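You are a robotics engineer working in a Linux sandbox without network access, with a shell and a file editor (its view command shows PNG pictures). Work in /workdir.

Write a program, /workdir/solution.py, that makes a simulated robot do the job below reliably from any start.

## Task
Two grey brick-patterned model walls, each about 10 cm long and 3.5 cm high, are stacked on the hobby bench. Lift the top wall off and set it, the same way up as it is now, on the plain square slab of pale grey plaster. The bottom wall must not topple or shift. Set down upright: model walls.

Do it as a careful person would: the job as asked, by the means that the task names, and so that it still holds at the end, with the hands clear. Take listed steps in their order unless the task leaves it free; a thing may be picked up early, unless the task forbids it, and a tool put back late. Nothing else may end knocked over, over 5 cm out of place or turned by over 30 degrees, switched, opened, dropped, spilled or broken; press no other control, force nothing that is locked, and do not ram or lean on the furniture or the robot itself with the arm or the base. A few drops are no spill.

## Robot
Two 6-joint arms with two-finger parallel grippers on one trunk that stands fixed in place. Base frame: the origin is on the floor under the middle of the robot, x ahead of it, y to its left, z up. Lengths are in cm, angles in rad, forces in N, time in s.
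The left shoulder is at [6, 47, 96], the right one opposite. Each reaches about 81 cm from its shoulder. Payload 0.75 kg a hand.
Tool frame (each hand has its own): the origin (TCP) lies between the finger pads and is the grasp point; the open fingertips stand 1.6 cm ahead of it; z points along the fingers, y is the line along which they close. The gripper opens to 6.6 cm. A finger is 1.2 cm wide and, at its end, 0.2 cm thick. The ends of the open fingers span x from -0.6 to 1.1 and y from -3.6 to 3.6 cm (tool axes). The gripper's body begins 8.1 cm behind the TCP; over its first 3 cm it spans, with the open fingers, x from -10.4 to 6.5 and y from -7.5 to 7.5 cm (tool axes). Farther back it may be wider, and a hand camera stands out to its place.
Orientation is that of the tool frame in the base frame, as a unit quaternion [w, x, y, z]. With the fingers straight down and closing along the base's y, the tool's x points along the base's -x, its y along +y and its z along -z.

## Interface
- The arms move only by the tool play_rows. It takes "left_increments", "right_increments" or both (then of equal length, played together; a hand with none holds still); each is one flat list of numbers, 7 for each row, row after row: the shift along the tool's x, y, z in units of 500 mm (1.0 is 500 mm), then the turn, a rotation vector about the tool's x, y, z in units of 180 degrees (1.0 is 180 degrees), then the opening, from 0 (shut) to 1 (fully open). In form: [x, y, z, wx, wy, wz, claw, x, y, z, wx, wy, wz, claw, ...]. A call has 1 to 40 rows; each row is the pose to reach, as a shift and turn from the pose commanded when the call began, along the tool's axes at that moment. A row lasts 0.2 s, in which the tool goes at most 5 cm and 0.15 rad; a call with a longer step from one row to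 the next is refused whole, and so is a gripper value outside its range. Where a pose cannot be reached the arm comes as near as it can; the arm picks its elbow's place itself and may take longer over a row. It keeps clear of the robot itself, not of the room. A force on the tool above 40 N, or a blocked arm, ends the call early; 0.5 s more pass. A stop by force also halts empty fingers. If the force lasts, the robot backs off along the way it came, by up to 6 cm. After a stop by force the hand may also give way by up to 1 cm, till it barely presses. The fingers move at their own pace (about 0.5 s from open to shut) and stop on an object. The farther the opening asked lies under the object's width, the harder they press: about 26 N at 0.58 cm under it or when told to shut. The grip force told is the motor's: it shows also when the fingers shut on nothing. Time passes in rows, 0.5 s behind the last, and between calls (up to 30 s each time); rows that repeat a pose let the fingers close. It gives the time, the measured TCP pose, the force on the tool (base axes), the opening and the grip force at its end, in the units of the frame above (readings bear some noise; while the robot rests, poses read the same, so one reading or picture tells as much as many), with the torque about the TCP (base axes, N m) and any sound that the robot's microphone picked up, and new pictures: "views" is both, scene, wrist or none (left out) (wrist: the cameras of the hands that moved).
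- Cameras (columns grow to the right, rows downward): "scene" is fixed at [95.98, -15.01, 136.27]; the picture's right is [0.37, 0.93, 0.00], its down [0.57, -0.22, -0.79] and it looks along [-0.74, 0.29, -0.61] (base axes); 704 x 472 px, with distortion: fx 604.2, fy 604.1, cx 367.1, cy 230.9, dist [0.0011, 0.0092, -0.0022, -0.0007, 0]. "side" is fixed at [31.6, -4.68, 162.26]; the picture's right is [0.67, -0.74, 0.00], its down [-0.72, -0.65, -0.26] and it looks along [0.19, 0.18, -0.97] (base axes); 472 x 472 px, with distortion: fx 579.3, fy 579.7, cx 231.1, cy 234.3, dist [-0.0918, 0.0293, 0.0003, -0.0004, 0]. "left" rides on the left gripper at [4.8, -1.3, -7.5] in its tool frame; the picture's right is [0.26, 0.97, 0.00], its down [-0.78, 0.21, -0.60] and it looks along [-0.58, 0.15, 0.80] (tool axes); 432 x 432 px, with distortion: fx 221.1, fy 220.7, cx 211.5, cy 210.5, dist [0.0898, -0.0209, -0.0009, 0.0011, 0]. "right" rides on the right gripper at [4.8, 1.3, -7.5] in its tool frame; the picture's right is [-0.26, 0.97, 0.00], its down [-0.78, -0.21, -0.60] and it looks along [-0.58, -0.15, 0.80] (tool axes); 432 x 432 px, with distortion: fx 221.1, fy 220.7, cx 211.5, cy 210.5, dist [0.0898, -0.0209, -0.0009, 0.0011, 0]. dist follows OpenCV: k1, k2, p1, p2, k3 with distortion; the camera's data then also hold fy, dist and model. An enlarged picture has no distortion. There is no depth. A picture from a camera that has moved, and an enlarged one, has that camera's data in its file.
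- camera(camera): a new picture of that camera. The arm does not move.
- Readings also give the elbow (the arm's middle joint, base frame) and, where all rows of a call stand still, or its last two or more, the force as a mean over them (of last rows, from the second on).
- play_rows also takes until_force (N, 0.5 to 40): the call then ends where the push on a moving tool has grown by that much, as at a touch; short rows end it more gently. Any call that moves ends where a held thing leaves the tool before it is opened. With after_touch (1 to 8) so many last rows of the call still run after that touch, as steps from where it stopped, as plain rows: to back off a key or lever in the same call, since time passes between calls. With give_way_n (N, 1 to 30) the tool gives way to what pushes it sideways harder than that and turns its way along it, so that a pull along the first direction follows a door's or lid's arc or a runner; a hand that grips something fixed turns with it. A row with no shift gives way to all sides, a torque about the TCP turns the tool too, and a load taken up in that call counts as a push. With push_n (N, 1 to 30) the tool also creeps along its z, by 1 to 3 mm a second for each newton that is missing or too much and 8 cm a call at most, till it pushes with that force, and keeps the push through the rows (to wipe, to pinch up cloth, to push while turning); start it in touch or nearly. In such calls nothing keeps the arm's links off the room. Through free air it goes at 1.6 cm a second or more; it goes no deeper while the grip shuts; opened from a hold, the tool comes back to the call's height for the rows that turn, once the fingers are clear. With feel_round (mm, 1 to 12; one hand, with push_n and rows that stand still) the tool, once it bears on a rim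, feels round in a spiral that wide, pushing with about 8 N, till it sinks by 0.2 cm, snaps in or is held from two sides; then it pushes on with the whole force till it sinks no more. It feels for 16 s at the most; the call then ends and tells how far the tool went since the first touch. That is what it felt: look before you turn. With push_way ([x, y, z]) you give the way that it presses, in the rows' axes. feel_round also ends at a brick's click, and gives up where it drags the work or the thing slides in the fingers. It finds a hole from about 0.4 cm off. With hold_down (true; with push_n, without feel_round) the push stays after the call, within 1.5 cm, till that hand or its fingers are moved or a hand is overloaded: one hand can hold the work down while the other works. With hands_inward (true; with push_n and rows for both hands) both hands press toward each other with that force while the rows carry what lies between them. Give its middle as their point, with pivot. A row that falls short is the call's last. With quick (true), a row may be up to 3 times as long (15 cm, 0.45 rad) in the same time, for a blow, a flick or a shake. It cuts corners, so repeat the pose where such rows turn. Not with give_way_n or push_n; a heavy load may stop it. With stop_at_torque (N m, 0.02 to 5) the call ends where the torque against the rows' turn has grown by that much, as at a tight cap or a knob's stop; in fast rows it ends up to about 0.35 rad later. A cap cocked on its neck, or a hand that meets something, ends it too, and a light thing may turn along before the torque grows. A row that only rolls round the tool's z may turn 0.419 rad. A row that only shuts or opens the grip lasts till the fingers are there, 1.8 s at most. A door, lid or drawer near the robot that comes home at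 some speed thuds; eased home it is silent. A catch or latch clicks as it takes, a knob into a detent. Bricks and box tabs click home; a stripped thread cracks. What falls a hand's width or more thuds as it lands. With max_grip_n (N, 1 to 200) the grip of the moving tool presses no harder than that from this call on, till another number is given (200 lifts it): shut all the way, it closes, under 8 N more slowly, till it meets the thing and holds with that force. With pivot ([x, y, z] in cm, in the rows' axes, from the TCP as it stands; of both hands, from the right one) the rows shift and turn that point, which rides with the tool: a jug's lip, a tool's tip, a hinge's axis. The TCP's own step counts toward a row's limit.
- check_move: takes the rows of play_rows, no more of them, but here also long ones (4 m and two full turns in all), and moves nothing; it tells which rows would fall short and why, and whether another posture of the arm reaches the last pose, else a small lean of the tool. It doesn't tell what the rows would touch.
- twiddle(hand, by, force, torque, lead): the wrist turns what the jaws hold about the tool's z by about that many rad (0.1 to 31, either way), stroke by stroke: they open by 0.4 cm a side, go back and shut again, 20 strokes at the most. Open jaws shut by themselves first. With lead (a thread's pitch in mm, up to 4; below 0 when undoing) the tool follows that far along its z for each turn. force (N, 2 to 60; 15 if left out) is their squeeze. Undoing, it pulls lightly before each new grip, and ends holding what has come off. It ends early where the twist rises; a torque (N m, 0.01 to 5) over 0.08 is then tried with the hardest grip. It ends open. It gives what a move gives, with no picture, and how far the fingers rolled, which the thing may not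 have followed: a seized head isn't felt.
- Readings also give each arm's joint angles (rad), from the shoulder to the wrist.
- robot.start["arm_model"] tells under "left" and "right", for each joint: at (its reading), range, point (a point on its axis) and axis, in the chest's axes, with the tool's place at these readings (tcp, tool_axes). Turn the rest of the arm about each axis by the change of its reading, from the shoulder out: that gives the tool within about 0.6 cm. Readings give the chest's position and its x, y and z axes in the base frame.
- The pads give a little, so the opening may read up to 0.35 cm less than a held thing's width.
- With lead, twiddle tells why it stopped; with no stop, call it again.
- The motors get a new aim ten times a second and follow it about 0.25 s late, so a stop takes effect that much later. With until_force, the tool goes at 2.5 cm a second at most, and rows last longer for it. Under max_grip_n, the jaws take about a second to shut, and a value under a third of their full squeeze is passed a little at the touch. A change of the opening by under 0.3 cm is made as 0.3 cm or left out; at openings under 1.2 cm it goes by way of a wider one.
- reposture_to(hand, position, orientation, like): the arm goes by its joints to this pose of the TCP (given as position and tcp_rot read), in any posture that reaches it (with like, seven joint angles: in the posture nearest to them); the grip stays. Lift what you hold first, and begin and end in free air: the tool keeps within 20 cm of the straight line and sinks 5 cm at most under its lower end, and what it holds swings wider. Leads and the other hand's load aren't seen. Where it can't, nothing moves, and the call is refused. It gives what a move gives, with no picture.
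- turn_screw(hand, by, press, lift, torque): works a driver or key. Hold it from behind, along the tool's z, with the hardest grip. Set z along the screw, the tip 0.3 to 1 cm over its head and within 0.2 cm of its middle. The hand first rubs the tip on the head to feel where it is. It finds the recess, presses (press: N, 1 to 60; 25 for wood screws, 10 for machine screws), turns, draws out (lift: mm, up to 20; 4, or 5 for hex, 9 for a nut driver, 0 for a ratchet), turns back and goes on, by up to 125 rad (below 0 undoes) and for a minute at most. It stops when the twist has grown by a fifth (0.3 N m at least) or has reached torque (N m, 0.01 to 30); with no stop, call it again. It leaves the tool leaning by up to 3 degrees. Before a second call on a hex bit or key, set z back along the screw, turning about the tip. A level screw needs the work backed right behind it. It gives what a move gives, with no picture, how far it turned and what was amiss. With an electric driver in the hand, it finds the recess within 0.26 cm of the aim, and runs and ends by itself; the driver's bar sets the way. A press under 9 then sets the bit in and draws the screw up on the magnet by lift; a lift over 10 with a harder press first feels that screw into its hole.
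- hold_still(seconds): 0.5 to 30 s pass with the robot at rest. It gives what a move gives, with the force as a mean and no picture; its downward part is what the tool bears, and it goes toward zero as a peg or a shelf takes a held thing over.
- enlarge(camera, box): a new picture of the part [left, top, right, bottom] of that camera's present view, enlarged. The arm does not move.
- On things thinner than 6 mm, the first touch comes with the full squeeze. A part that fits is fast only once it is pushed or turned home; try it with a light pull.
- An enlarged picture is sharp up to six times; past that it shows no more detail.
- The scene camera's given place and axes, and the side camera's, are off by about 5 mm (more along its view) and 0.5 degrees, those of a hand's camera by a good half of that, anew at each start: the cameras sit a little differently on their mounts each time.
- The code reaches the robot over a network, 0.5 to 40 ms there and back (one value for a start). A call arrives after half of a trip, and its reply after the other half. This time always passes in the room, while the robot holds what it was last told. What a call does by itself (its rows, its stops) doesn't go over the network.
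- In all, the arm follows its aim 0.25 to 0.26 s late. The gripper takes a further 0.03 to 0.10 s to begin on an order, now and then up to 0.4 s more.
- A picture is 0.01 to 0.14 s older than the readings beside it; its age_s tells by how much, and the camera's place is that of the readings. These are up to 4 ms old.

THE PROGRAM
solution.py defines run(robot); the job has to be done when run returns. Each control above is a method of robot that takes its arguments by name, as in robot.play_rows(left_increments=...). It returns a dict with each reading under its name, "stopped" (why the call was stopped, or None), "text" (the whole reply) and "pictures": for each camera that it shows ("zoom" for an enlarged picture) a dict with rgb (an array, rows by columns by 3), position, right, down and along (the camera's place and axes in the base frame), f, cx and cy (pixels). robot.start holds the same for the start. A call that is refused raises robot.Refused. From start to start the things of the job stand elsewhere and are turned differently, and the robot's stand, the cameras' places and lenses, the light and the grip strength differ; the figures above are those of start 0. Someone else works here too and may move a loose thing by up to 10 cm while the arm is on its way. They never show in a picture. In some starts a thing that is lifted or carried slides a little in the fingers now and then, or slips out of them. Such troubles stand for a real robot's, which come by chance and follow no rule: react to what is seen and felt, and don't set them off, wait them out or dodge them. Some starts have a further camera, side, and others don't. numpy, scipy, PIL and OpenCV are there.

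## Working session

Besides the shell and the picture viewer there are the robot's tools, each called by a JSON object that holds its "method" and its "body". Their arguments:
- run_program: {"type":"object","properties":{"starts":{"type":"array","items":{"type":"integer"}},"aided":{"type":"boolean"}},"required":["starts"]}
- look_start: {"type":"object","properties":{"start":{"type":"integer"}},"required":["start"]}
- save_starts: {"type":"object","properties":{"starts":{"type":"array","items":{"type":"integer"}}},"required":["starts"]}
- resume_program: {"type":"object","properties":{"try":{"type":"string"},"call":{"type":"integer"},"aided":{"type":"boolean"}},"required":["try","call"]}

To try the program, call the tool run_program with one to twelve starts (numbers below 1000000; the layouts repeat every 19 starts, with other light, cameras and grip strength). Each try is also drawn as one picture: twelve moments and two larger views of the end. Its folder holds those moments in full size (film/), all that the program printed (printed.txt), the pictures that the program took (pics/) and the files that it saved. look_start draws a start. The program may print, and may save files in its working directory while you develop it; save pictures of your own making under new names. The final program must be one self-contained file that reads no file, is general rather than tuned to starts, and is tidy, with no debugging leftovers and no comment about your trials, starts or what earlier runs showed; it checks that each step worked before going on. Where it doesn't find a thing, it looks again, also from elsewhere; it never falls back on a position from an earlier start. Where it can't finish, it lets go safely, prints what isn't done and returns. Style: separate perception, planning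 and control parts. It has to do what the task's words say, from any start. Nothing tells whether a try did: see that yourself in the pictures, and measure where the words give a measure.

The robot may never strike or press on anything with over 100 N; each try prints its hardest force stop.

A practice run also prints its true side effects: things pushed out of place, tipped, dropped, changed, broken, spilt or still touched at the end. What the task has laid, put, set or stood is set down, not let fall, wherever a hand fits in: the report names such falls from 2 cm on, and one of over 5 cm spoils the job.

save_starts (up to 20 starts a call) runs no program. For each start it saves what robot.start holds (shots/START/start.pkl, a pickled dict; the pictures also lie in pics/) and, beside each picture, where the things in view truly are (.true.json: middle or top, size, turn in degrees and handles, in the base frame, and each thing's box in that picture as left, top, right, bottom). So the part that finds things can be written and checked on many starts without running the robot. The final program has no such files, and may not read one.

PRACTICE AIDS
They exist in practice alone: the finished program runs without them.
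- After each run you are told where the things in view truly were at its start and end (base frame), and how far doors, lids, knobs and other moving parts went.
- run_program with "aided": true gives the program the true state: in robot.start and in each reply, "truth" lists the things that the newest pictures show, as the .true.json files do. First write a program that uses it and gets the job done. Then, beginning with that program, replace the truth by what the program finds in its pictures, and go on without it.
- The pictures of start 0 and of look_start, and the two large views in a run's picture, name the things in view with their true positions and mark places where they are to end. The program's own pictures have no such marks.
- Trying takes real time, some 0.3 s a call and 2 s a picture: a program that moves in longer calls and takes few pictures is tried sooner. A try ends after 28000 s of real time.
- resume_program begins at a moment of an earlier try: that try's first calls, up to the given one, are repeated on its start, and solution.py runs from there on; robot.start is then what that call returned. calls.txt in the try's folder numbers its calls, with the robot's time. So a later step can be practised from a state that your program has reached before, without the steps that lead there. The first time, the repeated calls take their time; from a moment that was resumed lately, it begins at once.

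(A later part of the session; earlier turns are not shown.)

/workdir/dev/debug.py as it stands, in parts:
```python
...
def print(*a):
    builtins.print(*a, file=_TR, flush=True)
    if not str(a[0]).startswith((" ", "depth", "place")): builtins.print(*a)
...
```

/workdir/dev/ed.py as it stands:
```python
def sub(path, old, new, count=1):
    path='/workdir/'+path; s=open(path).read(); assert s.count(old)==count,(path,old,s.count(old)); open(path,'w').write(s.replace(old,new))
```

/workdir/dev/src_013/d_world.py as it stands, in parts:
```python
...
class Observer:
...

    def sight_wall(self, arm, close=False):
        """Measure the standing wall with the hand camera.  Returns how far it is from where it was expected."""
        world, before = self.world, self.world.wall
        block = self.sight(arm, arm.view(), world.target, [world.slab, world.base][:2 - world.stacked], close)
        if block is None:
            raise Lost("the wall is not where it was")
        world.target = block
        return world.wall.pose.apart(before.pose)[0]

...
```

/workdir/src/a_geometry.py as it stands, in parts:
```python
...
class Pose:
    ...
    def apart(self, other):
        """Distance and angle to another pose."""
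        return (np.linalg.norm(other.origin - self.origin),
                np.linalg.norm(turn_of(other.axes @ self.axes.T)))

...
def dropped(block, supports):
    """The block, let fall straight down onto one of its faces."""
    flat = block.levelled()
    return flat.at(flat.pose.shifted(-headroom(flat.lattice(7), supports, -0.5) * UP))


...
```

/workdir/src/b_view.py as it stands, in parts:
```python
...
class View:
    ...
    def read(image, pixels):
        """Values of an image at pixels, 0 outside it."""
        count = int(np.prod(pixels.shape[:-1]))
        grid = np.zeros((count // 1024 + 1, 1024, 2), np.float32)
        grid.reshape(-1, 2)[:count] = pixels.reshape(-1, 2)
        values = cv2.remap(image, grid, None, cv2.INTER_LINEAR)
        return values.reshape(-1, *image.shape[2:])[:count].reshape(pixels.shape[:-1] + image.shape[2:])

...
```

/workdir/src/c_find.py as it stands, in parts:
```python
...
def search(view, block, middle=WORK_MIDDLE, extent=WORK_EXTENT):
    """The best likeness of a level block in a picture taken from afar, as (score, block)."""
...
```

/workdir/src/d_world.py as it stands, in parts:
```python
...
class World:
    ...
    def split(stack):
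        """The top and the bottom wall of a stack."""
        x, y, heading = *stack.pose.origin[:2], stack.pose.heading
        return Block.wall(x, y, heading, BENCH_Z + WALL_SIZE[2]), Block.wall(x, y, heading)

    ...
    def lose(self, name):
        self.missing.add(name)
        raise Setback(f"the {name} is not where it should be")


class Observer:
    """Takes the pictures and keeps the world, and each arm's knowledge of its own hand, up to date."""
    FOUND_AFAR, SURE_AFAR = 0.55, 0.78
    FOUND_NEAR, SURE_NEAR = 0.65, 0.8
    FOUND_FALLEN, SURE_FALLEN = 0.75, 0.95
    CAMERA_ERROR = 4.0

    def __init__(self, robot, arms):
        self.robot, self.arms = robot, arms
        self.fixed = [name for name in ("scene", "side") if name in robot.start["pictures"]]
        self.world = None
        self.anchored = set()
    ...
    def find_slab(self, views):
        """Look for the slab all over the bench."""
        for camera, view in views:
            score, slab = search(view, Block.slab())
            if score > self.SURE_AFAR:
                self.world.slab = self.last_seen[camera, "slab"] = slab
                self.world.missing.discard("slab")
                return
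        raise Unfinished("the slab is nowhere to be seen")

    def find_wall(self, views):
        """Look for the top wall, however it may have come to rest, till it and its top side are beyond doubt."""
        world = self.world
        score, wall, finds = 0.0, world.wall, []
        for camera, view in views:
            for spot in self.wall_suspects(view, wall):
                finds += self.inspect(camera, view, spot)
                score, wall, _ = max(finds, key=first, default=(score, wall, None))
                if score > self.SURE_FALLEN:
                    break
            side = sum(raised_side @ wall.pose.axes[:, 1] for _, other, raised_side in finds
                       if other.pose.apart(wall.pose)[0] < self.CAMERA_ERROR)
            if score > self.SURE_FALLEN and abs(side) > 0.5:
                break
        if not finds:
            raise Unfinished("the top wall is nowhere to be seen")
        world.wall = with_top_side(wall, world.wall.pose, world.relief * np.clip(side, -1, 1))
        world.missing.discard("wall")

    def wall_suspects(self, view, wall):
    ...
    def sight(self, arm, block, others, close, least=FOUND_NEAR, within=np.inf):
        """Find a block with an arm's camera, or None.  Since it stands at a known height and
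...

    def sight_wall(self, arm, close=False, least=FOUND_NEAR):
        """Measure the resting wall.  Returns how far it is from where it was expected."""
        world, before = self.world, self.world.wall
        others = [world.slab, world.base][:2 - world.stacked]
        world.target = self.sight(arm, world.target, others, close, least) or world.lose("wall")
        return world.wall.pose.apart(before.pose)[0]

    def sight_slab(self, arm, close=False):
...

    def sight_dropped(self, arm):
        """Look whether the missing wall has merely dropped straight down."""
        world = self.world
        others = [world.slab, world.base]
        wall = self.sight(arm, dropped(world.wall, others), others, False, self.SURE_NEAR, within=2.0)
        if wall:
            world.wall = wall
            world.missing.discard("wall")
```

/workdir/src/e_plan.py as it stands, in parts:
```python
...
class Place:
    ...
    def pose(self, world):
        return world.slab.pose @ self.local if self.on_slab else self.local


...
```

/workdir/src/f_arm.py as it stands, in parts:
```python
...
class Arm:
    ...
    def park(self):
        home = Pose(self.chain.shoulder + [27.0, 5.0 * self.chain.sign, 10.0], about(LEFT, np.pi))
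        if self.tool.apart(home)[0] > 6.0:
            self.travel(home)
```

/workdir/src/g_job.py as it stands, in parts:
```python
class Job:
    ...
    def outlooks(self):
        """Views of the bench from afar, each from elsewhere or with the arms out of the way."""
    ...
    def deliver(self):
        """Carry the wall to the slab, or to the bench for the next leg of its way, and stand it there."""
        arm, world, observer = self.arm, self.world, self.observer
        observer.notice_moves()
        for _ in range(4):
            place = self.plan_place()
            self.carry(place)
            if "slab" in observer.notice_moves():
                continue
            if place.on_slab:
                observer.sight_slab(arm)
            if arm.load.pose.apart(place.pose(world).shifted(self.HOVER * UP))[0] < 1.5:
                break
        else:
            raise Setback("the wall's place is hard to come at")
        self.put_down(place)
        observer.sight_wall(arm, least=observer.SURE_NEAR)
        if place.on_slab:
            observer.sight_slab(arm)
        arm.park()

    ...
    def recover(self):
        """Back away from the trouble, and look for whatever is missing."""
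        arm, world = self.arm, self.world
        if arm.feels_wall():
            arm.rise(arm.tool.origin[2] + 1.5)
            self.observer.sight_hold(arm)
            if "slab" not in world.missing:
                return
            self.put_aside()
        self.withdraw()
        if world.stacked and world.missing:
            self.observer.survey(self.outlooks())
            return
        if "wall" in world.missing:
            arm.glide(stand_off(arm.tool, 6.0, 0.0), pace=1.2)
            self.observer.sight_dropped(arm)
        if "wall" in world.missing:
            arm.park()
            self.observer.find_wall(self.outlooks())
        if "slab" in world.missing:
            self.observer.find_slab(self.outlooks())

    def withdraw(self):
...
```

{"method": "run_program", "body": {"starts": [1,3,4,5,7,8,11,12,14,15,17,18], "aided": true}}

```text
start 1: the program ran to its end; ended at 74 s after 36 calls; force stops 0; side effects: model wall tipped; picture: runs/020_start1/film.png
truly, at the start (base frame, cm): model wall middle [51.9, 5.0, 85.4], turned -90.0 degrees; plaster model base middle [62.9, -4.4, 80.9], turned 16.0 degrees; model wall middle [51.9, 5.0, 81.8], turned -90.0 degrees; rechargeable battery middle [77.4, 24.5, 83.0], turned -90.0 degrees
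truly, at the end (base frame, cm): model wall middle [55.5, 1.5, 81.1], turned -102.0 degrees; plaster model base middle [62.9, -4.4, 80.9], turned 16.0 degrees; model wall middle [51.3, 5.1, 81.8], turned -97.0 degrees; dice tower middle [57.5, 69.5, 88.5], turned 0.0 degrees
DROP at [54.49  3.75 87.84] heading 84 roll 0
Setback: test drop.
fallen 1.06 (array([56.77,  1.92, 81.1 ]), array([-0.,  1., -0.]))
top side: like 0.98 z [ 1.   -0.08  0.  ] rolls 1
Not done: the top wall does not stand on the slab, since no arm can take the wall where it is.

start 3: the program ran to its end; ended at 98 s after 36 calls; force stops 0; side effects: model wall tipped; picture: runs/020_start3/film.png
truly, at the start (base frame, cm): model wall middle [58.0, 11.2, 85.4], turned -90.0 degrees; plaster model base middle [56.6, -2.8, 80.9], turned -87.0 degrees; model wall middle [58.0, 11.2, 81.8], turned -90.0 degrees
truly, at the end (base frame, cm): model wall middle [62.5, 10.5, 81.1], turned -94.0 degrees; plaster model base middle [56.6, -2.8, 80.9], turned -87.0 degrees; model wall middle [57.9, 11.2, 81.8], turned -90.0 degrees
DROP at [58.2  10.96 87.46] heading -89 roll -0
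Setback: test drop.
fallen 1.12 (array([62.78, 11.1 , 81.1 ]), array([-0.,  1., -0.]))
fallen 1.18 (array([62.82, 11.11, 81.1 ]), array([-0.,  1.,  0.]))
top side: like -0.90 z [ 1.   -0.09 -0.  ] rolls -1
Not done: the top wall does not stand on the slab, since no arm can take the wall where it is.

start 4: the program ran to its end; ended at 158 s after 110 calls; force stops 0; side effects: none; picture: runs/020_start4/film.png
truly, at the start (base frame, cm): model wall middle [58.0, 7.0, 85.4], turned -90.0 degrees; plaster model base middle [65.1, -11.2, 80.9], turned -128.0 degrees; model wall middle [58.0, 7.0, 81.8], turned -90.0 degrees; dice tower middle [57.5, 79.5, 88.5], turned 0.0 degrees; game cartridge middle [70.8, 85.0, 84.2], turned -90.0 degrees; dime middle [54.3, 102.9, 80.5], turned 44.0 degrees; arcade token middle [58.1, 101.3, 80.5], turned -48.0 degrees
truly, at the end (base frame, cm): model wall middle [65.3, -11.3, 83.6], turned -150.0 degrees; plaster model base middle [65.1, -11.2, 80.9], turned -129.0 degrees; model wall middle [57.9, 7.0, 81.8], turned -90.0 degrees
DROP at [57.52  5.3  87.43] heading -90 roll -0
Setback: test drop.
leg: left span 2.2 tilt 48 off -0.0 skew 2 | slid 1.0 cm 2 deg
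leg: right span 2.2 tilt 39 off -0.0 skew 0 | slid 0.6 cm 2 deg
The top wall stands on the slab.

start 5: the program ran to its end; ended at 77 s after 35 calls; force stops 0; side effects: none; picture: runs/020_start5/film.png
truly, at the start (base frame, cm): model wall middle [67.2, 15.0, 85.4], turned -90.0 degrees; plaster model base middle [58.6, -2.8, 80.9], turned 174.0 degrees; model wall middle [67.2, 15.0, 81.8], turned -90.0 degrees; dice tower middle [57.5, 79.5, 88.5], turned 0.0 degrees; nickel middle [52.9, 98.5, 80.5], turned 111.0 degrees; quarter middle [56.5, 97.9, 80.5], turned 19.0 degrees; dime middle [54.3, 102.9, 80.5], turned 44.0 degrees
truly, at the end (base frame, cm): model wall middle [63.2, 13.0, 81.8], turned -81.0 degrees; plaster model base middle [58.6, -2.8, 80.9], turned 174.0 degrees; model wall middle [67.4, 15.1, 81.8], turned -87.0 degrees
DROP at [65.15 10.4  87.72] heading -76 roll -0
Setback: test drop.
fallen 0.99 (array([61.55, 10.8 , 81.8 ]), array([-0., -0.,  1.]))
top side: like 0.97 z [0. 0. 1.] rolls 0
Not done: the top wall does not stand on the slab, since no arm can take the wall where it is.

start 7: the program ran to its end; ended at 83 s after 39 calls; force stops 2, the hardest at 40 N; side effects: model wall tipped; picture: runs/020_start7/film.png
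truly, at the start (base frame, cm): model wall middle [58.0, 5.0, 85.4], turned -90.0 degrees; plaster model base middle [63.1, -8.8, 80.9], turned -94.0 degrees; model wall middle [58.0, 5.0, 81.8], turned -90.0 degrees
truly, at the end (base frame, cm): model wall middle [64.9, 1.6, 81.1], turned -144.0 degrees; plaster model base middle [63.1, -8.8, 80.9], turned -94.0 degrees; model wall middle [57.6, 5.2, 81.8], turned -95.0 degrees
STOP stopped in row 3 (right hand): the force on the tool passed its limit at 40 N (the readings are from after the stop); the commanded pose is now the me slack 1.5 w 2.12
STOP stopped in row 5 (right hand): the force on the tool passed its limit at 40 N (the readings are from after the stop); the commanded pose is now the me slack 1.6 w 2.12
DROP at [59.87  1.65 88.05] heading 71 roll -0
Setback: test drop.
fallen 1.16 (array([66.02,  2.31, 81.1 ]), array([0., 1., 0.]))
top side: like 0.93 z [ 0.65 -0.76  0.  ] rolls 1
Not done: the top wall does not stand on the slab, since no arm can take the wall where it is.

start 8: the program ran to its end; ended at 224 s after 107 calls; force stops 0; side effects: none; picture: runs/020_start8/film.png
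truly, at the start (base frame, cm): model wall middle [58.0, 16.1, 85.4], turned -90.0 degrees; plaster model base middle [65.9, -8.0, 80.9], turned 100.0 degrees; model wall middle [58.0, 16.1, 81.8], turned -90.0 degrees; dice tower middle [57.5, 69.5, 88.5], turned 0.0 degrees; nickel middle [52.9, 88.5, 80.5], turned 111.0 degrees; quarter middle [56.5, 87.9, 80.5], turned 19.0 degrees; dime middle [54.3, 92.9, 80.5], turned 44.0 degrees; quarter middle [52.7, 95.9, 80.5], turned -23.0 degrees; coin dish middle [55.5, 93.5, 80.6], turned -90.0 degrees; arcade token middle [58.1, 91.3, 80.5], turned -48.0 degrees; arcade token middle [56.9, 95.1, 80.5], turned -115.0 degrees; quarter middle [53.3, 99.3, 80.5], turned -90.0 degrees; arcade token middle [57.5, 98.5, 80.5], turned 178.0 degrees; game cartridge middle [70.8, 75.0, 84.2], turned -90.0 degrees
truly, at the end (base frame, cm): model wall middle [65.7, -7.9, 83.6], turned -145.0 degrees; plaster model base middle [65.9, -8.0, 80.9], turned 100.0 degrees; model wall middle [58.4, 16.0, 81.8], turned -91.0 degrees; dice tower middle [57.5, 69.5, 88.5], turned 0.0 degrees
DROP at [56.45 13.92 87.8 ] heading -89 roll -0
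Setback: test drop.
fallen 1.07 (array([49.95, 13.56, 81.1 ]), array([0., 1., 0.]))
top side: like 0.40 z [-0.99  0.17 -0.  ] rolls 1
leg: left span 3.6 tilt 36 off -0.0 skew -19 | slid 0.6 cm 2 deg
leg: right span 2.2 tilt 45 off -0.0 skew 0 | slid 0.1 cm 1 deg
The top wall stands on the slab.

start 11: the program ran to its end; ended at 76 s after 33 calls; force stops 0; side effects: model wall tipped; model wall was dropped, not set down; picture: runs/020_start11/film.png
truly, at the start (base frame, cm): model wall middle [58.0, 23.7, 85.4], turned -90.0 degrees; plaster model base middle [59.8, 1.5, 80.9], turned 156.0 degrees; model wall middle [58.0, 23.7, 81.8], turned -90.0 degrees
truly, at the end (base frame, cm): model wall middle [53.8, 22.7, 81.1], turned -79.0 degrees; plaster model base middle [59.8, 1.5, 80.9], turned 156.0 degrees; model wall middle [58.3, 23.7, 81.8], turned -86.0 degrees
DROP at [58.07 20.39 87.82] heading -87 roll -0
Setback: test drop.
fallen 1.04 (array([53.05, 22.3 , 81.1 ]), array([ 0.,  1., -0.]))
top side: like 0.90 z [-0.99 -0.12 -0.  ] rolls 1
Not done: the top wall does not stand on the slab, since no arm can take the wall where it is.

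start 12: the program ran to its end; ended at 95 s after 43 calls; force stops 0; side effects: model wall tipped; picture: runs/020_start12/film.png
truly, at the start (base frame, cm): model wall middle [58.0, 3.4, 85.4], turned -90.0 degrees; plaster model base middle [64.2, -19.3, 80.9], turned 21.0 degrees; model wall middle [58.0, 3.4, 81.8], turned -90.0 degrees; dice tower middle [57.5, 79.5, 88.5], turned 0.0 degrees; nickel middle [52.9, 98.5, 80.5], turned 111.0 degrees; quarter middle [56.5, 97.9, 80.5], turned 19.0 degrees; game cartridge middle [70.8, 85.0, 84.2], turned -90.0 degrees; dime middle [54.3, 102.9, 80.5], turned 44.0 degrees; arcade token middle [58.1, 101.3, 80.5], turned -48.0 degrees; coin dish middle [55.5, 103.5, 80.6], turned -90.0 degrees; game disc middle [78.2, 68.0, 86.5], turned -90.0 degrees; game cartridge middle [75.3, 85.0, 84.2], turned -90.0 degrees
truly, at the end (base frame, cm): model wall middle [65.5, 1.3, 81.1], turned -90.0 degrees; plaster model base middle [64.2, -19.3, 80.9], turned 21.0 degrees; model wall middle [57.7, 3.4, 81.8], turned -94.0 degrees
DROP at [59.05  1.49 87.89] heading 76 roll -0
Setback: test drop.
fallen 1.22 (array([66.63,  1.14, 81.1 ]), array([-0.,  1., -0.]))
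top side: like 0.96 z [1.   0.07 0.  ] rolls 1
Not done: the top wall does not stand on the slab, since no arm can take the wall where it is.

start 14: the program ran to its end; ended at 215 s after 118 calls; force stops 0; side effects: none; picture: runs/020_start14/film.png
truly, at the start (base frame, cm): model wall middle [53.9, 10.0, 85.4], turned -90.0 degrees; plaster model base middle [58.6, -10.6, 80.9], turned -23.0 degrees; model wall middle [53.9, 10.0, 81.8], turned -90.0 degrees; robot figure middle [80.0, 11.5, 83.0], turned -90.0 degrees; owl figure middle [80.0, 18.0, 82.9], turned -90.0 degrees; rechargeable battery middle [77.4, 29.5, 83.0], turned -90.0 degrees; print tray middle [80.0, 11.5, 80.6], turned -90.0 degrees; golem figure middle [80.0, 5.0, 82.6], turned -90.0 degrees; art brush middle [75.0, -23.5, 80.5], turned -82.0 degrees; die middle [77.5, -3.0, 80.8], turned -90.0 degrees; rechargeable battery middle [77.4, 33.5, 83.0], turned -90.0 degrees
truly, at the end (base frame, cm): model wall middle [58.9, -10.8, 83.6], turned -157.0 degrees; plaster model base middle [58.6, -10.6, 80.9], turned -23.0 degrees; model wall middle [53.5, 10.1, 81.8], turned -98.0 degrees
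DROP at [54.58  5.44 88.05] heading 74 roll -0
Setback: test drop.
fallen 1.08 (array([61.76,  4.09, 81.1 ]), array([ 0.,  1., -0.]))
top side: like 0.96 z [ 0.79 -0.61 -0.  ] rolls 1
leg: right span 3.6 tilt 45 off 1.4 skew 4 | slid 0.4 cm 1 deg
leg: right span 2.2 tilt 39 off -0.0 skew 0 | slid 0.1 cm 0 deg
The top wall stands on the slab.

start 15: the program ran to its end; ended at 210 s after 121 calls; force stops 0; side effects: none; picture: runs/020_start15/film.png
truly, at the start (base frame, cm): model wall middle [58.0, 12.8, 85.4], turned -90.0 degrees; plaster model base middle [55.4, 0.0, 80.9], turned 177.0 degrees; model wall middle [58.0, 12.8, 81.8], turned -90.0 degrees
truly, at the end (base frame, cm): model wall middle [55.4, -0.2, 83.6], turned -24.0 degrees; plaster model base middle [55.4, 0.0, 80.9], turned 177.0 degrees; model wall middle [58.1, 12.7, 81.8], turned -91.0 degrees
DROP at [58.15  9.34 87.82] heading -84 roll -0
Setback: test drop.
fallen 1.10 (array([53.13,  9.68, 81.1 ]), array([-0.,  1., -0.]))
top side: like 0.70 z [-0.99 -0.16 -0.  ] rolls 1
leg: left span 3.6 tilt 48 off -0.0 skew 15 | slid 0.9 cm 1 deg
leg: left span 2.2 tilt 42 off -0.0 skew 0 | slid 0.6 cm 6 deg
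The top wall stands on the slab.

start 17: the program ran to its end; ended at 276 s after 146 calls; force stops 0; side effects: none; picture: runs/020_start17/film.png
truly, at the start (base frame, cm): model wall middle [58.0, 14.9, 85.4], turned -90.0 degrees; plaster model base middle [64.3, -12.9, 80.9], turned -18.0 degrees; model wall middle [58.0, 14.9, 81.8], turned -90.0 degrees; dice tower middle [57.5, 69.5, 88.5], turned 0.0 degrees; nickel middle [52.9, 88.5, 80.5], turned 111.0 degrees; quarter middle [56.5, 87.9, 80.5], turned 19.0 degrees; dime middle [54.3, 92.9, 80.5], turned 44.0 degrees; quarter middle [52.7, 95.9, 80.5], turned -23.0 degrees; coin dish middle [55.5, 93.5, 80.6], turned -90.0 degrees; arcade token middle [58.1, 91.3, 80.5], turned -48.0 degrees; arcade token middle [56.9, 95.1, 80.5], turned -115.0 degrees; quarter middle [53.3, 99.3, 80.5], turned -90.0 degrees; game cartridge middle [70.8, 75.0, 84.2], turned -90.0 degrees; arcade token middle [57.5, 98.5, 80.5], turned 178.0 degrees
truly, at the end (base frame, cm): model wall middle [64.3, -12.8, 83.6], turned -127.0 degrees; plaster model base middle [64.3, -12.9, 80.9], turned -18.0 degrees; model wall middle [58.0, 14.9, 81.8], turned -90.0 degrees; dice tower middle [57.5, 69.5, 88.5], turned 0.0 degrees
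DROP at [57.1   9.48 87.72] heading -89 roll 0
Setback: test drop.
fallen 0.51 (array([56.68,  7.44, 85.  ]), array([-1.,  0.,  0.]))
fallen 1.17 (array([54.41,  9.49, 81.1 ]), array([ 0.,  1., -0.]))
top side: like 0.86 z [-0.84 -0.54 -0.  ] rolls 1
leg: left span 3.6 tilt 33 off 1.4 skew 0 | slid 0.2 cm 9 deg
leg: left span 2.2 tilt 39 off -0.0 skew 0 | slid 0.3 cm 2 deg
leg: right span 2.2 tilt 42 off -0.0 skew -12 | slid 2.3 cm 4 deg
The top wall stands on the slab.

start 18: the program ran to its end; ended at 211 s after 117 calls; force stops 0; side effects: none; picture: runs/020_start18/film.png
truly, at the start (base frame, cm): model wall middle [53.7, 10.0, 85.4], turned -90.0 degrees; plaster model base middle [60.4, -13.8, 80.9], turned -164.0 degrees; model wall middle [53.7, 10.0, 81.8], turned -90.0 degrees; dice tower middle [57.5, 74.5, 88.5], turned 0.0 degrees; nickel middle [52.9, 93.5, 80.5], turned 111.0 degrees; quarter middle [56.5, 92.9, 80.5], turned 19.0 degrees; dime middle [54.3, 97.9, 80.5], turned 44.0 degrees; arcade token middle [58.1, 96.3, 80.5], turned -48.0 degrees; coin dish middle [55.5, 98.5, 80.6], turned -90.0 degrees; quarter middle [52.7, 100.9, 80.5], turned -23.0 degrees; game cartridge middle [70.8, 80.0, 84.2], turned -90.0 degrees
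truly, at the end (base frame, cm): model wall middle [60.4, -13.9, 83.6], turned -124.0 degrees; plaster model base middle [60.4, -13.8, 80.9], turned -164.0 degrees; model wall middle [53.7, 10.0, 81.8], turned -91.0 degrees
DROP at [54.56  5.42 87.83] heading 73 roll -0
Setback: test drop.
fallen 1.16 (array([59.16,  2.91, 81.1 ]), array([-0.,  1., -0.]))
top side: like 0.99 z [ 0.87 -0.49 -0.  ] rolls 1
leg: right span 3.6 tilt 48 off 0.7 skew -4 | slid 0.2 cm 4 deg
leg: right span 2.2 tilt 39 off -0.0 skew 0 | slid 0.1 cm 1 deg
The top wall stands on the slab.
```

```bash
cd /workdir && ls runs | cut -d_ -f1 | sort | uniq -c | tr '\n' ' '; echo; for f in runs/0{0,1}*/printed.txt; do case $f in runs/017*|runs/018*|runs/019*) continue;; esac; grep -H -i "setback\|Not done" $f | grep -v "force on the tool" | cut -c1-140; done
```

```text
      1 002       2 003       8 004       2 007       6 008      12 009       3 010       6 011      12 012      12 013       1 014       3 015       4 016      12 017      12 018      12 019      12 020 
runs/007_start0/printed.txt:setback the left hand doesn't get to its place
runs/007_start3/printed.txt:setback not seen
runs/008_start5/printed.txt:setback not seen
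runs/011_start28/printed.txt:Not done: the top wall does not stand on the slab, since there is no place within reach to stand the wall.
runs/011_start54/printed.txt:Not done: the top wall does not stand on the slab, since no arm can bring the wall to the slab.
runs/012_start54/printed.txt:Not done: the top wall does not stand on the slab, since no arm can bring the wall to the slab.
runs/013_start54/printed.txt:Setback: stopped in row 1 (left hand): the held thing left the tool; the commanded pose is now the measured one
runs/013_start70/printed.txt:Setback: stopped in row 14 (right hand): the held thing left the tool; the commanded pose is now the measured o
runs/013_start70/printed.txt:Setback: the wall has been moved.
runs/013_start70/printed.txt:Setback: the slab is not where it was.
runs/013_start70/printed.txt:Setback: the slab is not where it was.
runs/013_start70/printed.txt:Setback: the slab is not where it was.
runs/013_start70/printed.txt:Setback: the slab is not where it was.
runs/013_start70/printed.txt:Setback: the slab is not where it was.
runs/013_start70/printed.txt:Setback: the slab is not where it was.
runs/013_start70/printed.txt:Not done: the top wall does not stand on the slab, since there were too many setbacks.
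runs/016_start10/printed.txt:Setback: test drop.
runs/016_start10/printed.txt:Setback: the wall is not where it should be.
runs/016_start10/printed.txt:Not done: the top wall does not stand on the slab, since row 1 steps farther than a row can; nothing moved.
runs/016_start12/printed.txt:Setback: test drop.
runs/016_start12/printed.txt:Setback: stopped in row 6 (right hand): the held thing left the tool; the commanded pose is now the measured on
runs/016_start12/printed.txt:Not done: the top wall does not stand on the slab, since row 1 steps farther than a row can; nothing moved.
runs/016_start13/printed.txt:Setback: test drop.
runs/016_start13/printed.txt:Setback: the wall is not borne at the height that it should be.
runs/016_start17/printed.txt:Setback: test drop.
```

```bash
cd /workdir && grep -l "left the tool" runs/*/printed.txt runs/*/trace.txt runs/*/calls.txt 2>/dev/null; for d in 013_start54 013_start70 016_start12; do echo == $d; f=runs/$d/trace.txt; [ -f $f ] || f=runs/$d/printed.txt; grep -v "flex\|search\|sync\|evidence" $f | grep -B9 -A5 -m1 "left the tool" | cut -c1-190; done
```

```text
runs/013_start54/printed.txt
runs/013_start70/printed.txt
runs/016_start12/printed.txt
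runs/013_start54/trace.txt
runs/013_start70/trace.txt
runs/016_start12/trace.txt
== 013_start54
  t=30.6 grip 4.037758040957279: width 3.99 force 0.0 at [63.23 10.55 85.99]
  t=31.9 grip 0.0: width 2.09 force 31.1 at [63.23 10.55 85.99]
  t=33.8 left rows 5 at [63.15 10.47 88.03] err [-0.08 -0.08 -0.26] dq [ 2  3  1 -1 -2  3] way [ 1 -1 -1 -1  1  1] mid [  0 -28  -7   5   0   0] slack 2.6 F [-0.3, 0.6, -8.3] w 2.09 
   measure#12 wall shift [-0.09  0.02 -2.07] turn [ 0.19 -0.13  0.27] agreed 0.72
  place 15.994316554653013 False [54.  -1.2 81.8] -82.50000000000001
  t=39.0 left rows 17 at [53.77 -0.31 86.77] err [-0.07  0.04 -0.2 ] dq [ 1 -2  9  1 -8 -1] way [ 1 -1  1  1 -1  1] mid [ -1 -27 -14   4   6   1] slack 4.7 F [15.7, -9.8, -8.0] w 2.05 
   measure#13 wall shift [-0.12  0.07 -0.53] turn [ 1.6   1.1  -1.05] agreed 0.77
  t=40.7 left rows 1 at [53.92 -0.43 86.5 ] err [ 0.03 -0.11  0.03] dq [ 1  3 -8 -4  2  3] way [ 1 -1  1  1 -1 -1] mid [ -1 -29  -8   8   5  -1] slack 5.4 F [23.7, -16.1, -7.6] w 2.05 
   measure#14 wall shift [-0.02  0.   -0.13] turn [ 0.27  0.26 -0.23] agreed 0.75
  t=41.9 left rows 1 at [53.95 -0.41 86.65] err [ 0.06 -0.09  0.55] dq [  1  -2 -20 -29  17  30] way [ 1 -1  1  1 -1 -1] mid [ -1 -29  -8   8   5  -1] slack 5.5 F [-9.9, 7.1, -0.1] w 0.0 sto
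STOP stopped in row 1 (left hand): the held thing left the tool; the commanded pose is now the measured one slack 5.3 w 0.0
Setback: stopped in row 1 (left hand): the held thing left the tool; the commanded pose is now the measured one.
  t=44.2 grip 6.6: width 6.57 force 0.0 at [53.91 -0.42 86.69]
  t=46.5 left rows 7 at [53.52  2.4  93.81] err [ 0.04 -0.04 -0.19] dq [-1  7 -6  3  5 -1] way [-1 -1  1 -1  1  1] mid [  0 -34  -4   5   1  -1] slack 6.3 F [19.6, -15.1, -4.9] w 6.57 
  grasp right far True tilt 42 off 0.0 skew -9
== 013_start70
  t=24.2 right rows 1 at [57.94  3.3  85.9 ] err [-0.11  0.11 -0.1 ] dq [ 2  5 -7 -5  5 11] way [ 1 -1 -1  1  1 -1] mid [  1 -33  -1  14  -6 -10] slack 2.0 F [-5.8, -2.7, -5.4] w 6.59 
   measure#11 stack shift [-0.04 -0.05 -0.16] turn [0.1  0.29 0.12] agreed 0.86
  t=25.7 right rows 1 at [58.04  3.19 86.22] err [0.01 0.06 0.22] dq [  0  -2   0  11   1 -10] way [-1 -1  1  1  1 -1] mid [  1 -31  -2   6  -6  -2] slack 2.0 F [25.1, 17.3, -7.1] w 6.59 
  t=26.9 right rows 1 at [58.05  3.06 85.95] err [ 0.02 -0.08 -0.05] dq [ 0 -2  3 -3 -1  2] way [-1 -1  1 -1  1  1] mid [  1 -31  -4   9  -5  -4] slack 2.0 F [27.1, 17.4, -8.4] w 6.59 
  t=28.2 grip 4.247197551196598: width 4.3 force 0.1 at [58.07  3.07 86.09]
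  t=29.5 grip 0.0: width 2.09 force 33.5 at [58.01  3.04 86.05]
  t=31.4 right rows 5 at [57.96  3.   88.22] err [-0.05 -0.04 -0.14] dq [ 0 -1  6  2 -1 -5] way [-1 -1 -1 -1  1  1] mid [  1 -30  -9   7  -4   0] slack 1.9 F [3.8, 3.8, -9.5] w 2.09 
   measure#12 wall shift [0.09 0.01 0.19] turn [0.11 0.18 1.8 ] agreed 0.90
  place 0.27709946913433736 True [ 62.12 -19.09  83.6 ] 59.99999999999999
  t=35.8 right rows 28 at [59.64 -7.02 88.51] err [-1.6  13.7   1.95] dq [ 226  124 -320 -225  -16  320] way [-1 -1 -1 -1  1  1] mid [  1 -30  -9   7  -4   0] slack 12.6 F [-4.0, -2.3, -0.5]
STOP stopped in row 14 (right hand): the held thing left the tool; the commanded pose is now the measured one slack 7.3 w 0.0
Setback: stopped in row 14 (right hand): the held thing left the tool; the commanded pose is now the measured one.
  t=38.1 grip 6.6: width 6.59 force 0.1 at [59.71 -7.04 88.53]
  t=40.1 right rows 5 at [58.76 -9.03 94.1 ] err [-0.03  0.19  0.1 ] dq [ 3  1 -3  4 -1 -3] way [-1 -1  1 -1  1  1] mid [ -1 -31  -6   5  -3   2] slack 8.5 F [23.5, 9.7, -5.2] w 6.59 
  grasp right far False tilt 45 off 0.0 skew 0
== 016_start12
  t=84.5 right rows 1 at [58.95 -6.66 82.53] err [-0.1   0.14 -0.  ] dq [ 4  1 -2 -9  2  8] way [ 1 -1  1  1 -1 -1] mid [  0 -36  -7   7  -2  -4] slack 6.2 F [11.3, 7.6, -7.9] w 6.59 
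  t=85.8 grip 4.6: width 4.59 force 0.1 at [58.93 -6.68 82.58]
  t=87.2 grip 0.0: width 3.48 force 33.0 at [58.93 -6.68 82.58]
  t=89.1 right rows 5 at [59.01 -6.61 85.3 ] err [0.08 0.07 0.42] dq [ 1 -5 -3 -6  1  8] way [ 1 -1 -1 -1  1  1] mid [ -1 -32  -5  11  -2 -10] slack 6.0 F [0.5, -0.9, -8.6] w 3.48 
   truth [([59.3, -4.7, 83.7], -135.0, 90), ([64.2, -19.3, 80.9], 21.0, 0), ([57.9, 3.5, 81.8], -93.0, 0)]
   measure#13 wall shift [-0.14  0.09 -0.1 ] turn [-0.03  0.37 -0.68] agreed 0.90
   truth [([59.3, -4.7, 83.7], -135.0, 90), ([64.2, -19.3, 80.9], 21.0, 0), ([57.9, 3.5, 81.8], -93.0, 0)]
   truth [([59.3, -4.7, 83.8], -135.0, 90), ([64.2, -19.3, 80.9], 21.0, 0), ([57.9, 3.5, 81.8], -93.0, 0)]
  place 10.666766576192748 False [ 55.  -10.8  85. ] -97.5
  t=94.8 right rows 14 at [56.77 -7.39 90.72] err [3.19 3.2  1.65] dq [-220   27 -269 1059 -125  959] way [ 1 -1 -1 -1  1  1] mid [ -1 -32  -5  11  -2 -10] slack 9.6 F [-8.9, -5.9, -3.4] w 0
STOP stopped in row 6 (right hand): the held thing left the tool; the commanded pose is now the measured one slack 5.7 w 0.0
Setback: stopped in row 6 (right hand): the held thing left the tool; the commanded pose is now the measured one.
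  t=97.8 grip 6.6: width 6.59 force 0.1 at [56.79 -7.46 90.7 ]
  t=99.5 right rows 3 at [55.81 -7.94 94.03] err [-0.24  0.07  0.03] dq [ -1  -9  16  17 -11 -16] way [ 1 -1  1 -1  1  1] mid [ -1 -25 -17  -2   7   2] slack 5.8 F [17.2, 15.0, -2.6] w 6.59 
  t=101.8 right rows 7 at [ 52.3  -11.02  93.37] err [0.25 0.02 0.14] dq [ -2   6 -16   0  13  -3] way [-1 -1  1  1 -1  1] mid [  1 -30  -4  -1  -3   5] slack 11.3 F [16.9, 13.6, -1.6] w 6.5
```

```bash
cd /workdir && python3 - <<'E'
import glob,re,numpy as np
R=[]
for f in sorted(glob.glob('runs/01[3-9]*/trace.txt')+glob.glob('runs/020*/trace.txt')):
    L=open(f).read().split('\n')
    for i,l in enumerate(L):
        if l.startswith('leg:') or l.startswith('DROP'):
            for j in range(i+1,min(i+25,len(L))):
                if 'grip 0.0' in L[j]: break
                m=re.search(r'measure#\d+ wall shift \[(.*?)\] turn \[(.*?)\] agreed ([\d.]+)',L[j])
                if m:
                    e=re.search(r'evidence ([\d.]+)',L[j+1]); s=np.array(m[1].split(),float)
                    if e and (l[0]=='l' or f[5:8]>='019'): R.append((l[:3],f[5:-10],np.linalg.norm(s),float(e[1])))
                    break
A=np.array([r[2:] for r in R if r[0]=='leg']);print(len(A),np.percentile(A[:,0],[50,90,97,100]),np.percentile(A[:,1],[0,3,10,50]))
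print([ (r[1],round(r[2],1),r[3]) for r in R if r[0]=='leg' and (r[2]>1.2 or r[3]<.88)])
print([ (r[1],round(r[2],1),r[3]) for r in R if r[0]!='leg' and r[3]>.7])
E
```

```text
51 [0.37762415 0.63631753 1.1394863  2.29069858] [0.79 0.83 0.86 0.95]
[('013_start65', np.float64(0.3), 0.83), ('013_start69', np.float64(0.3), 0.86), ('013_start71', np.float64(0.3), 0.79), ('016_start12', np.float64(0.6), 0.86), ('019_start13', np.float64(0.3), 0.83), ('020_start14', np.float64(1.2), 0.96), ('020_start14', np.float64(0.3), 0.85), ('020_start15', np.float64(0.3), 0.86), ('020_start17', np.float64(2.3), 1.04), ('020_start4', np.float64(0.5), 0.84)]
[('019_start10', np.float64(2.8), 1.01), ('019_start12', np.float64(1.6), 0.74), ('019_start13', np.float64(2.8), 0.83), ('019_start16', np.float64(2.8), 0.97), ('019_start17', np.float64(2.4), 0.85), ('019_start2', np.float64(0.7), 0.93), ('019_start8', np.float64(2.4), 0.98), ('019_start9', np.float64(1.7), 0.92), ('020_start1', np.float64(3.4), 0.93), ('020_start11', np.float64(3.5), 0.72), ('020_start12', np.float64(2.9), 0.91), ('020_start15', np.float64(3.6), 0.81), ('020_start17', np.float64(4.8), 0.98), ('020_start18', np.float64(2.8), 0.79), ('020_start3', np.float64(2.5), 0.78), ('020_start4', np.float64(0.5), 1.0), ('020_start5', np.float64(4.6), 0.88), ('020_start7', np.float64(3.7), 0.83), ('020_start8', np.float64(4.3), 0.94)]
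```

```bash
cd /workdir && python3 - <<'E'
import sys; sys.path.insert(0,'dev')
from ed import sub
s=open('src/d_world.py').read()
a=s.index('    def sight_dropped(')
s=s[:a].rstrip('\n')+'\n'
open('src/d_world.py','w').write(s)
sub('src/d_world.py','''    def sight_wall(self, arm, close=False, least=FOUND_NEAR):''','''    def sight_wall(self, arm, close=False):''')
sub('src/d_world.py','''others, close, least) or world.lose("wall")
        return world.wall.pose.apart(before.pose)[0]
''','''others, close) or world.lose("wall")
        return world.wall.pose.apart(before.pose)[0]

    def sight_left_wall(self, arm):
        """Whether the wall stands right where it has left the fingers, or straight under that."""
        world, others = self.world, [self.world.slab, self.world.base]
        wall = self.sight(arm, dropped(world.wall, others), others, False, self.SURE_NEAR, within=1.8)
        world.wall = wall or world.wall
        return wall is not None
''')
sub('src/d_world.py','FOUND_NEAR, SURE_NEAR = 0.65, 0.8','FOUND_NEAR, SURE_NEAR = 0.65, 0.77')
sub('src/g_job.py','''        observer.sight_wall(arm, least=observer.SURE_NEAR)
''','''        if not observer.sight_left_wall(arm):
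            world.lose("wall")
''')
sub('src/g_job.py','''            self.observer.sight_dropped(arm)
        if "wall" in world.missing:
            arm.park()
            self.observer.find_wall(self.outlooks())
        if "slab" in world.missing:
            self.observer.find_slab(self.outlooks())
''','''            if not self.observer.sight_left_wall(arm):
                arm.park()
                self.observer.find_wall(self.outlooks())
        if "slab" in world.missing:
            self.observer.find_slab(self.outlooks())
        world.missing.clear()
''')
sub('src/d_world.py','''                self.world.missing.discard("slab")
''','')
sub('src/d_world.py','''        world.missing.discard("wall")
''','')
E
./build.sh; grep -n "missing" src/*.py
```

```text
src/d_world.py:6:    `relief` tells the side of the top wall's frame that has the raised bricks, and `missing` names the
src/d_world.py:14:    missing: set = field(default_factory=set)
src/d_world.py:46:        self.missing.add(name)
src/f_arm.py:152:            missing = 0.75 * np.clip(self.goal - self.joints, -0.025, 0.025)
src/f_arm.py:153:            self.middle, self.goal = self.middle + missing, self.goal - missing
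src/g_job.py:175:        """Back away from the trouble, and look for whatever is missing."""
src/g_job.py:180:            if "slab" not in world.missing:
src/g_job.py:184:        if world.stacked and world.missing:
src/g_job.py:187:        if "wall" in world.missing:
src/g_job.py:192:        if "slab" in world.missing:
src/g_job.py:194:        world.missing.clear()
src/g_job.py:197:        """Open the fingers and raise them; a wall that they should have held is missing."""
src/g_job.py:201:            world.missing.add("wall")
```

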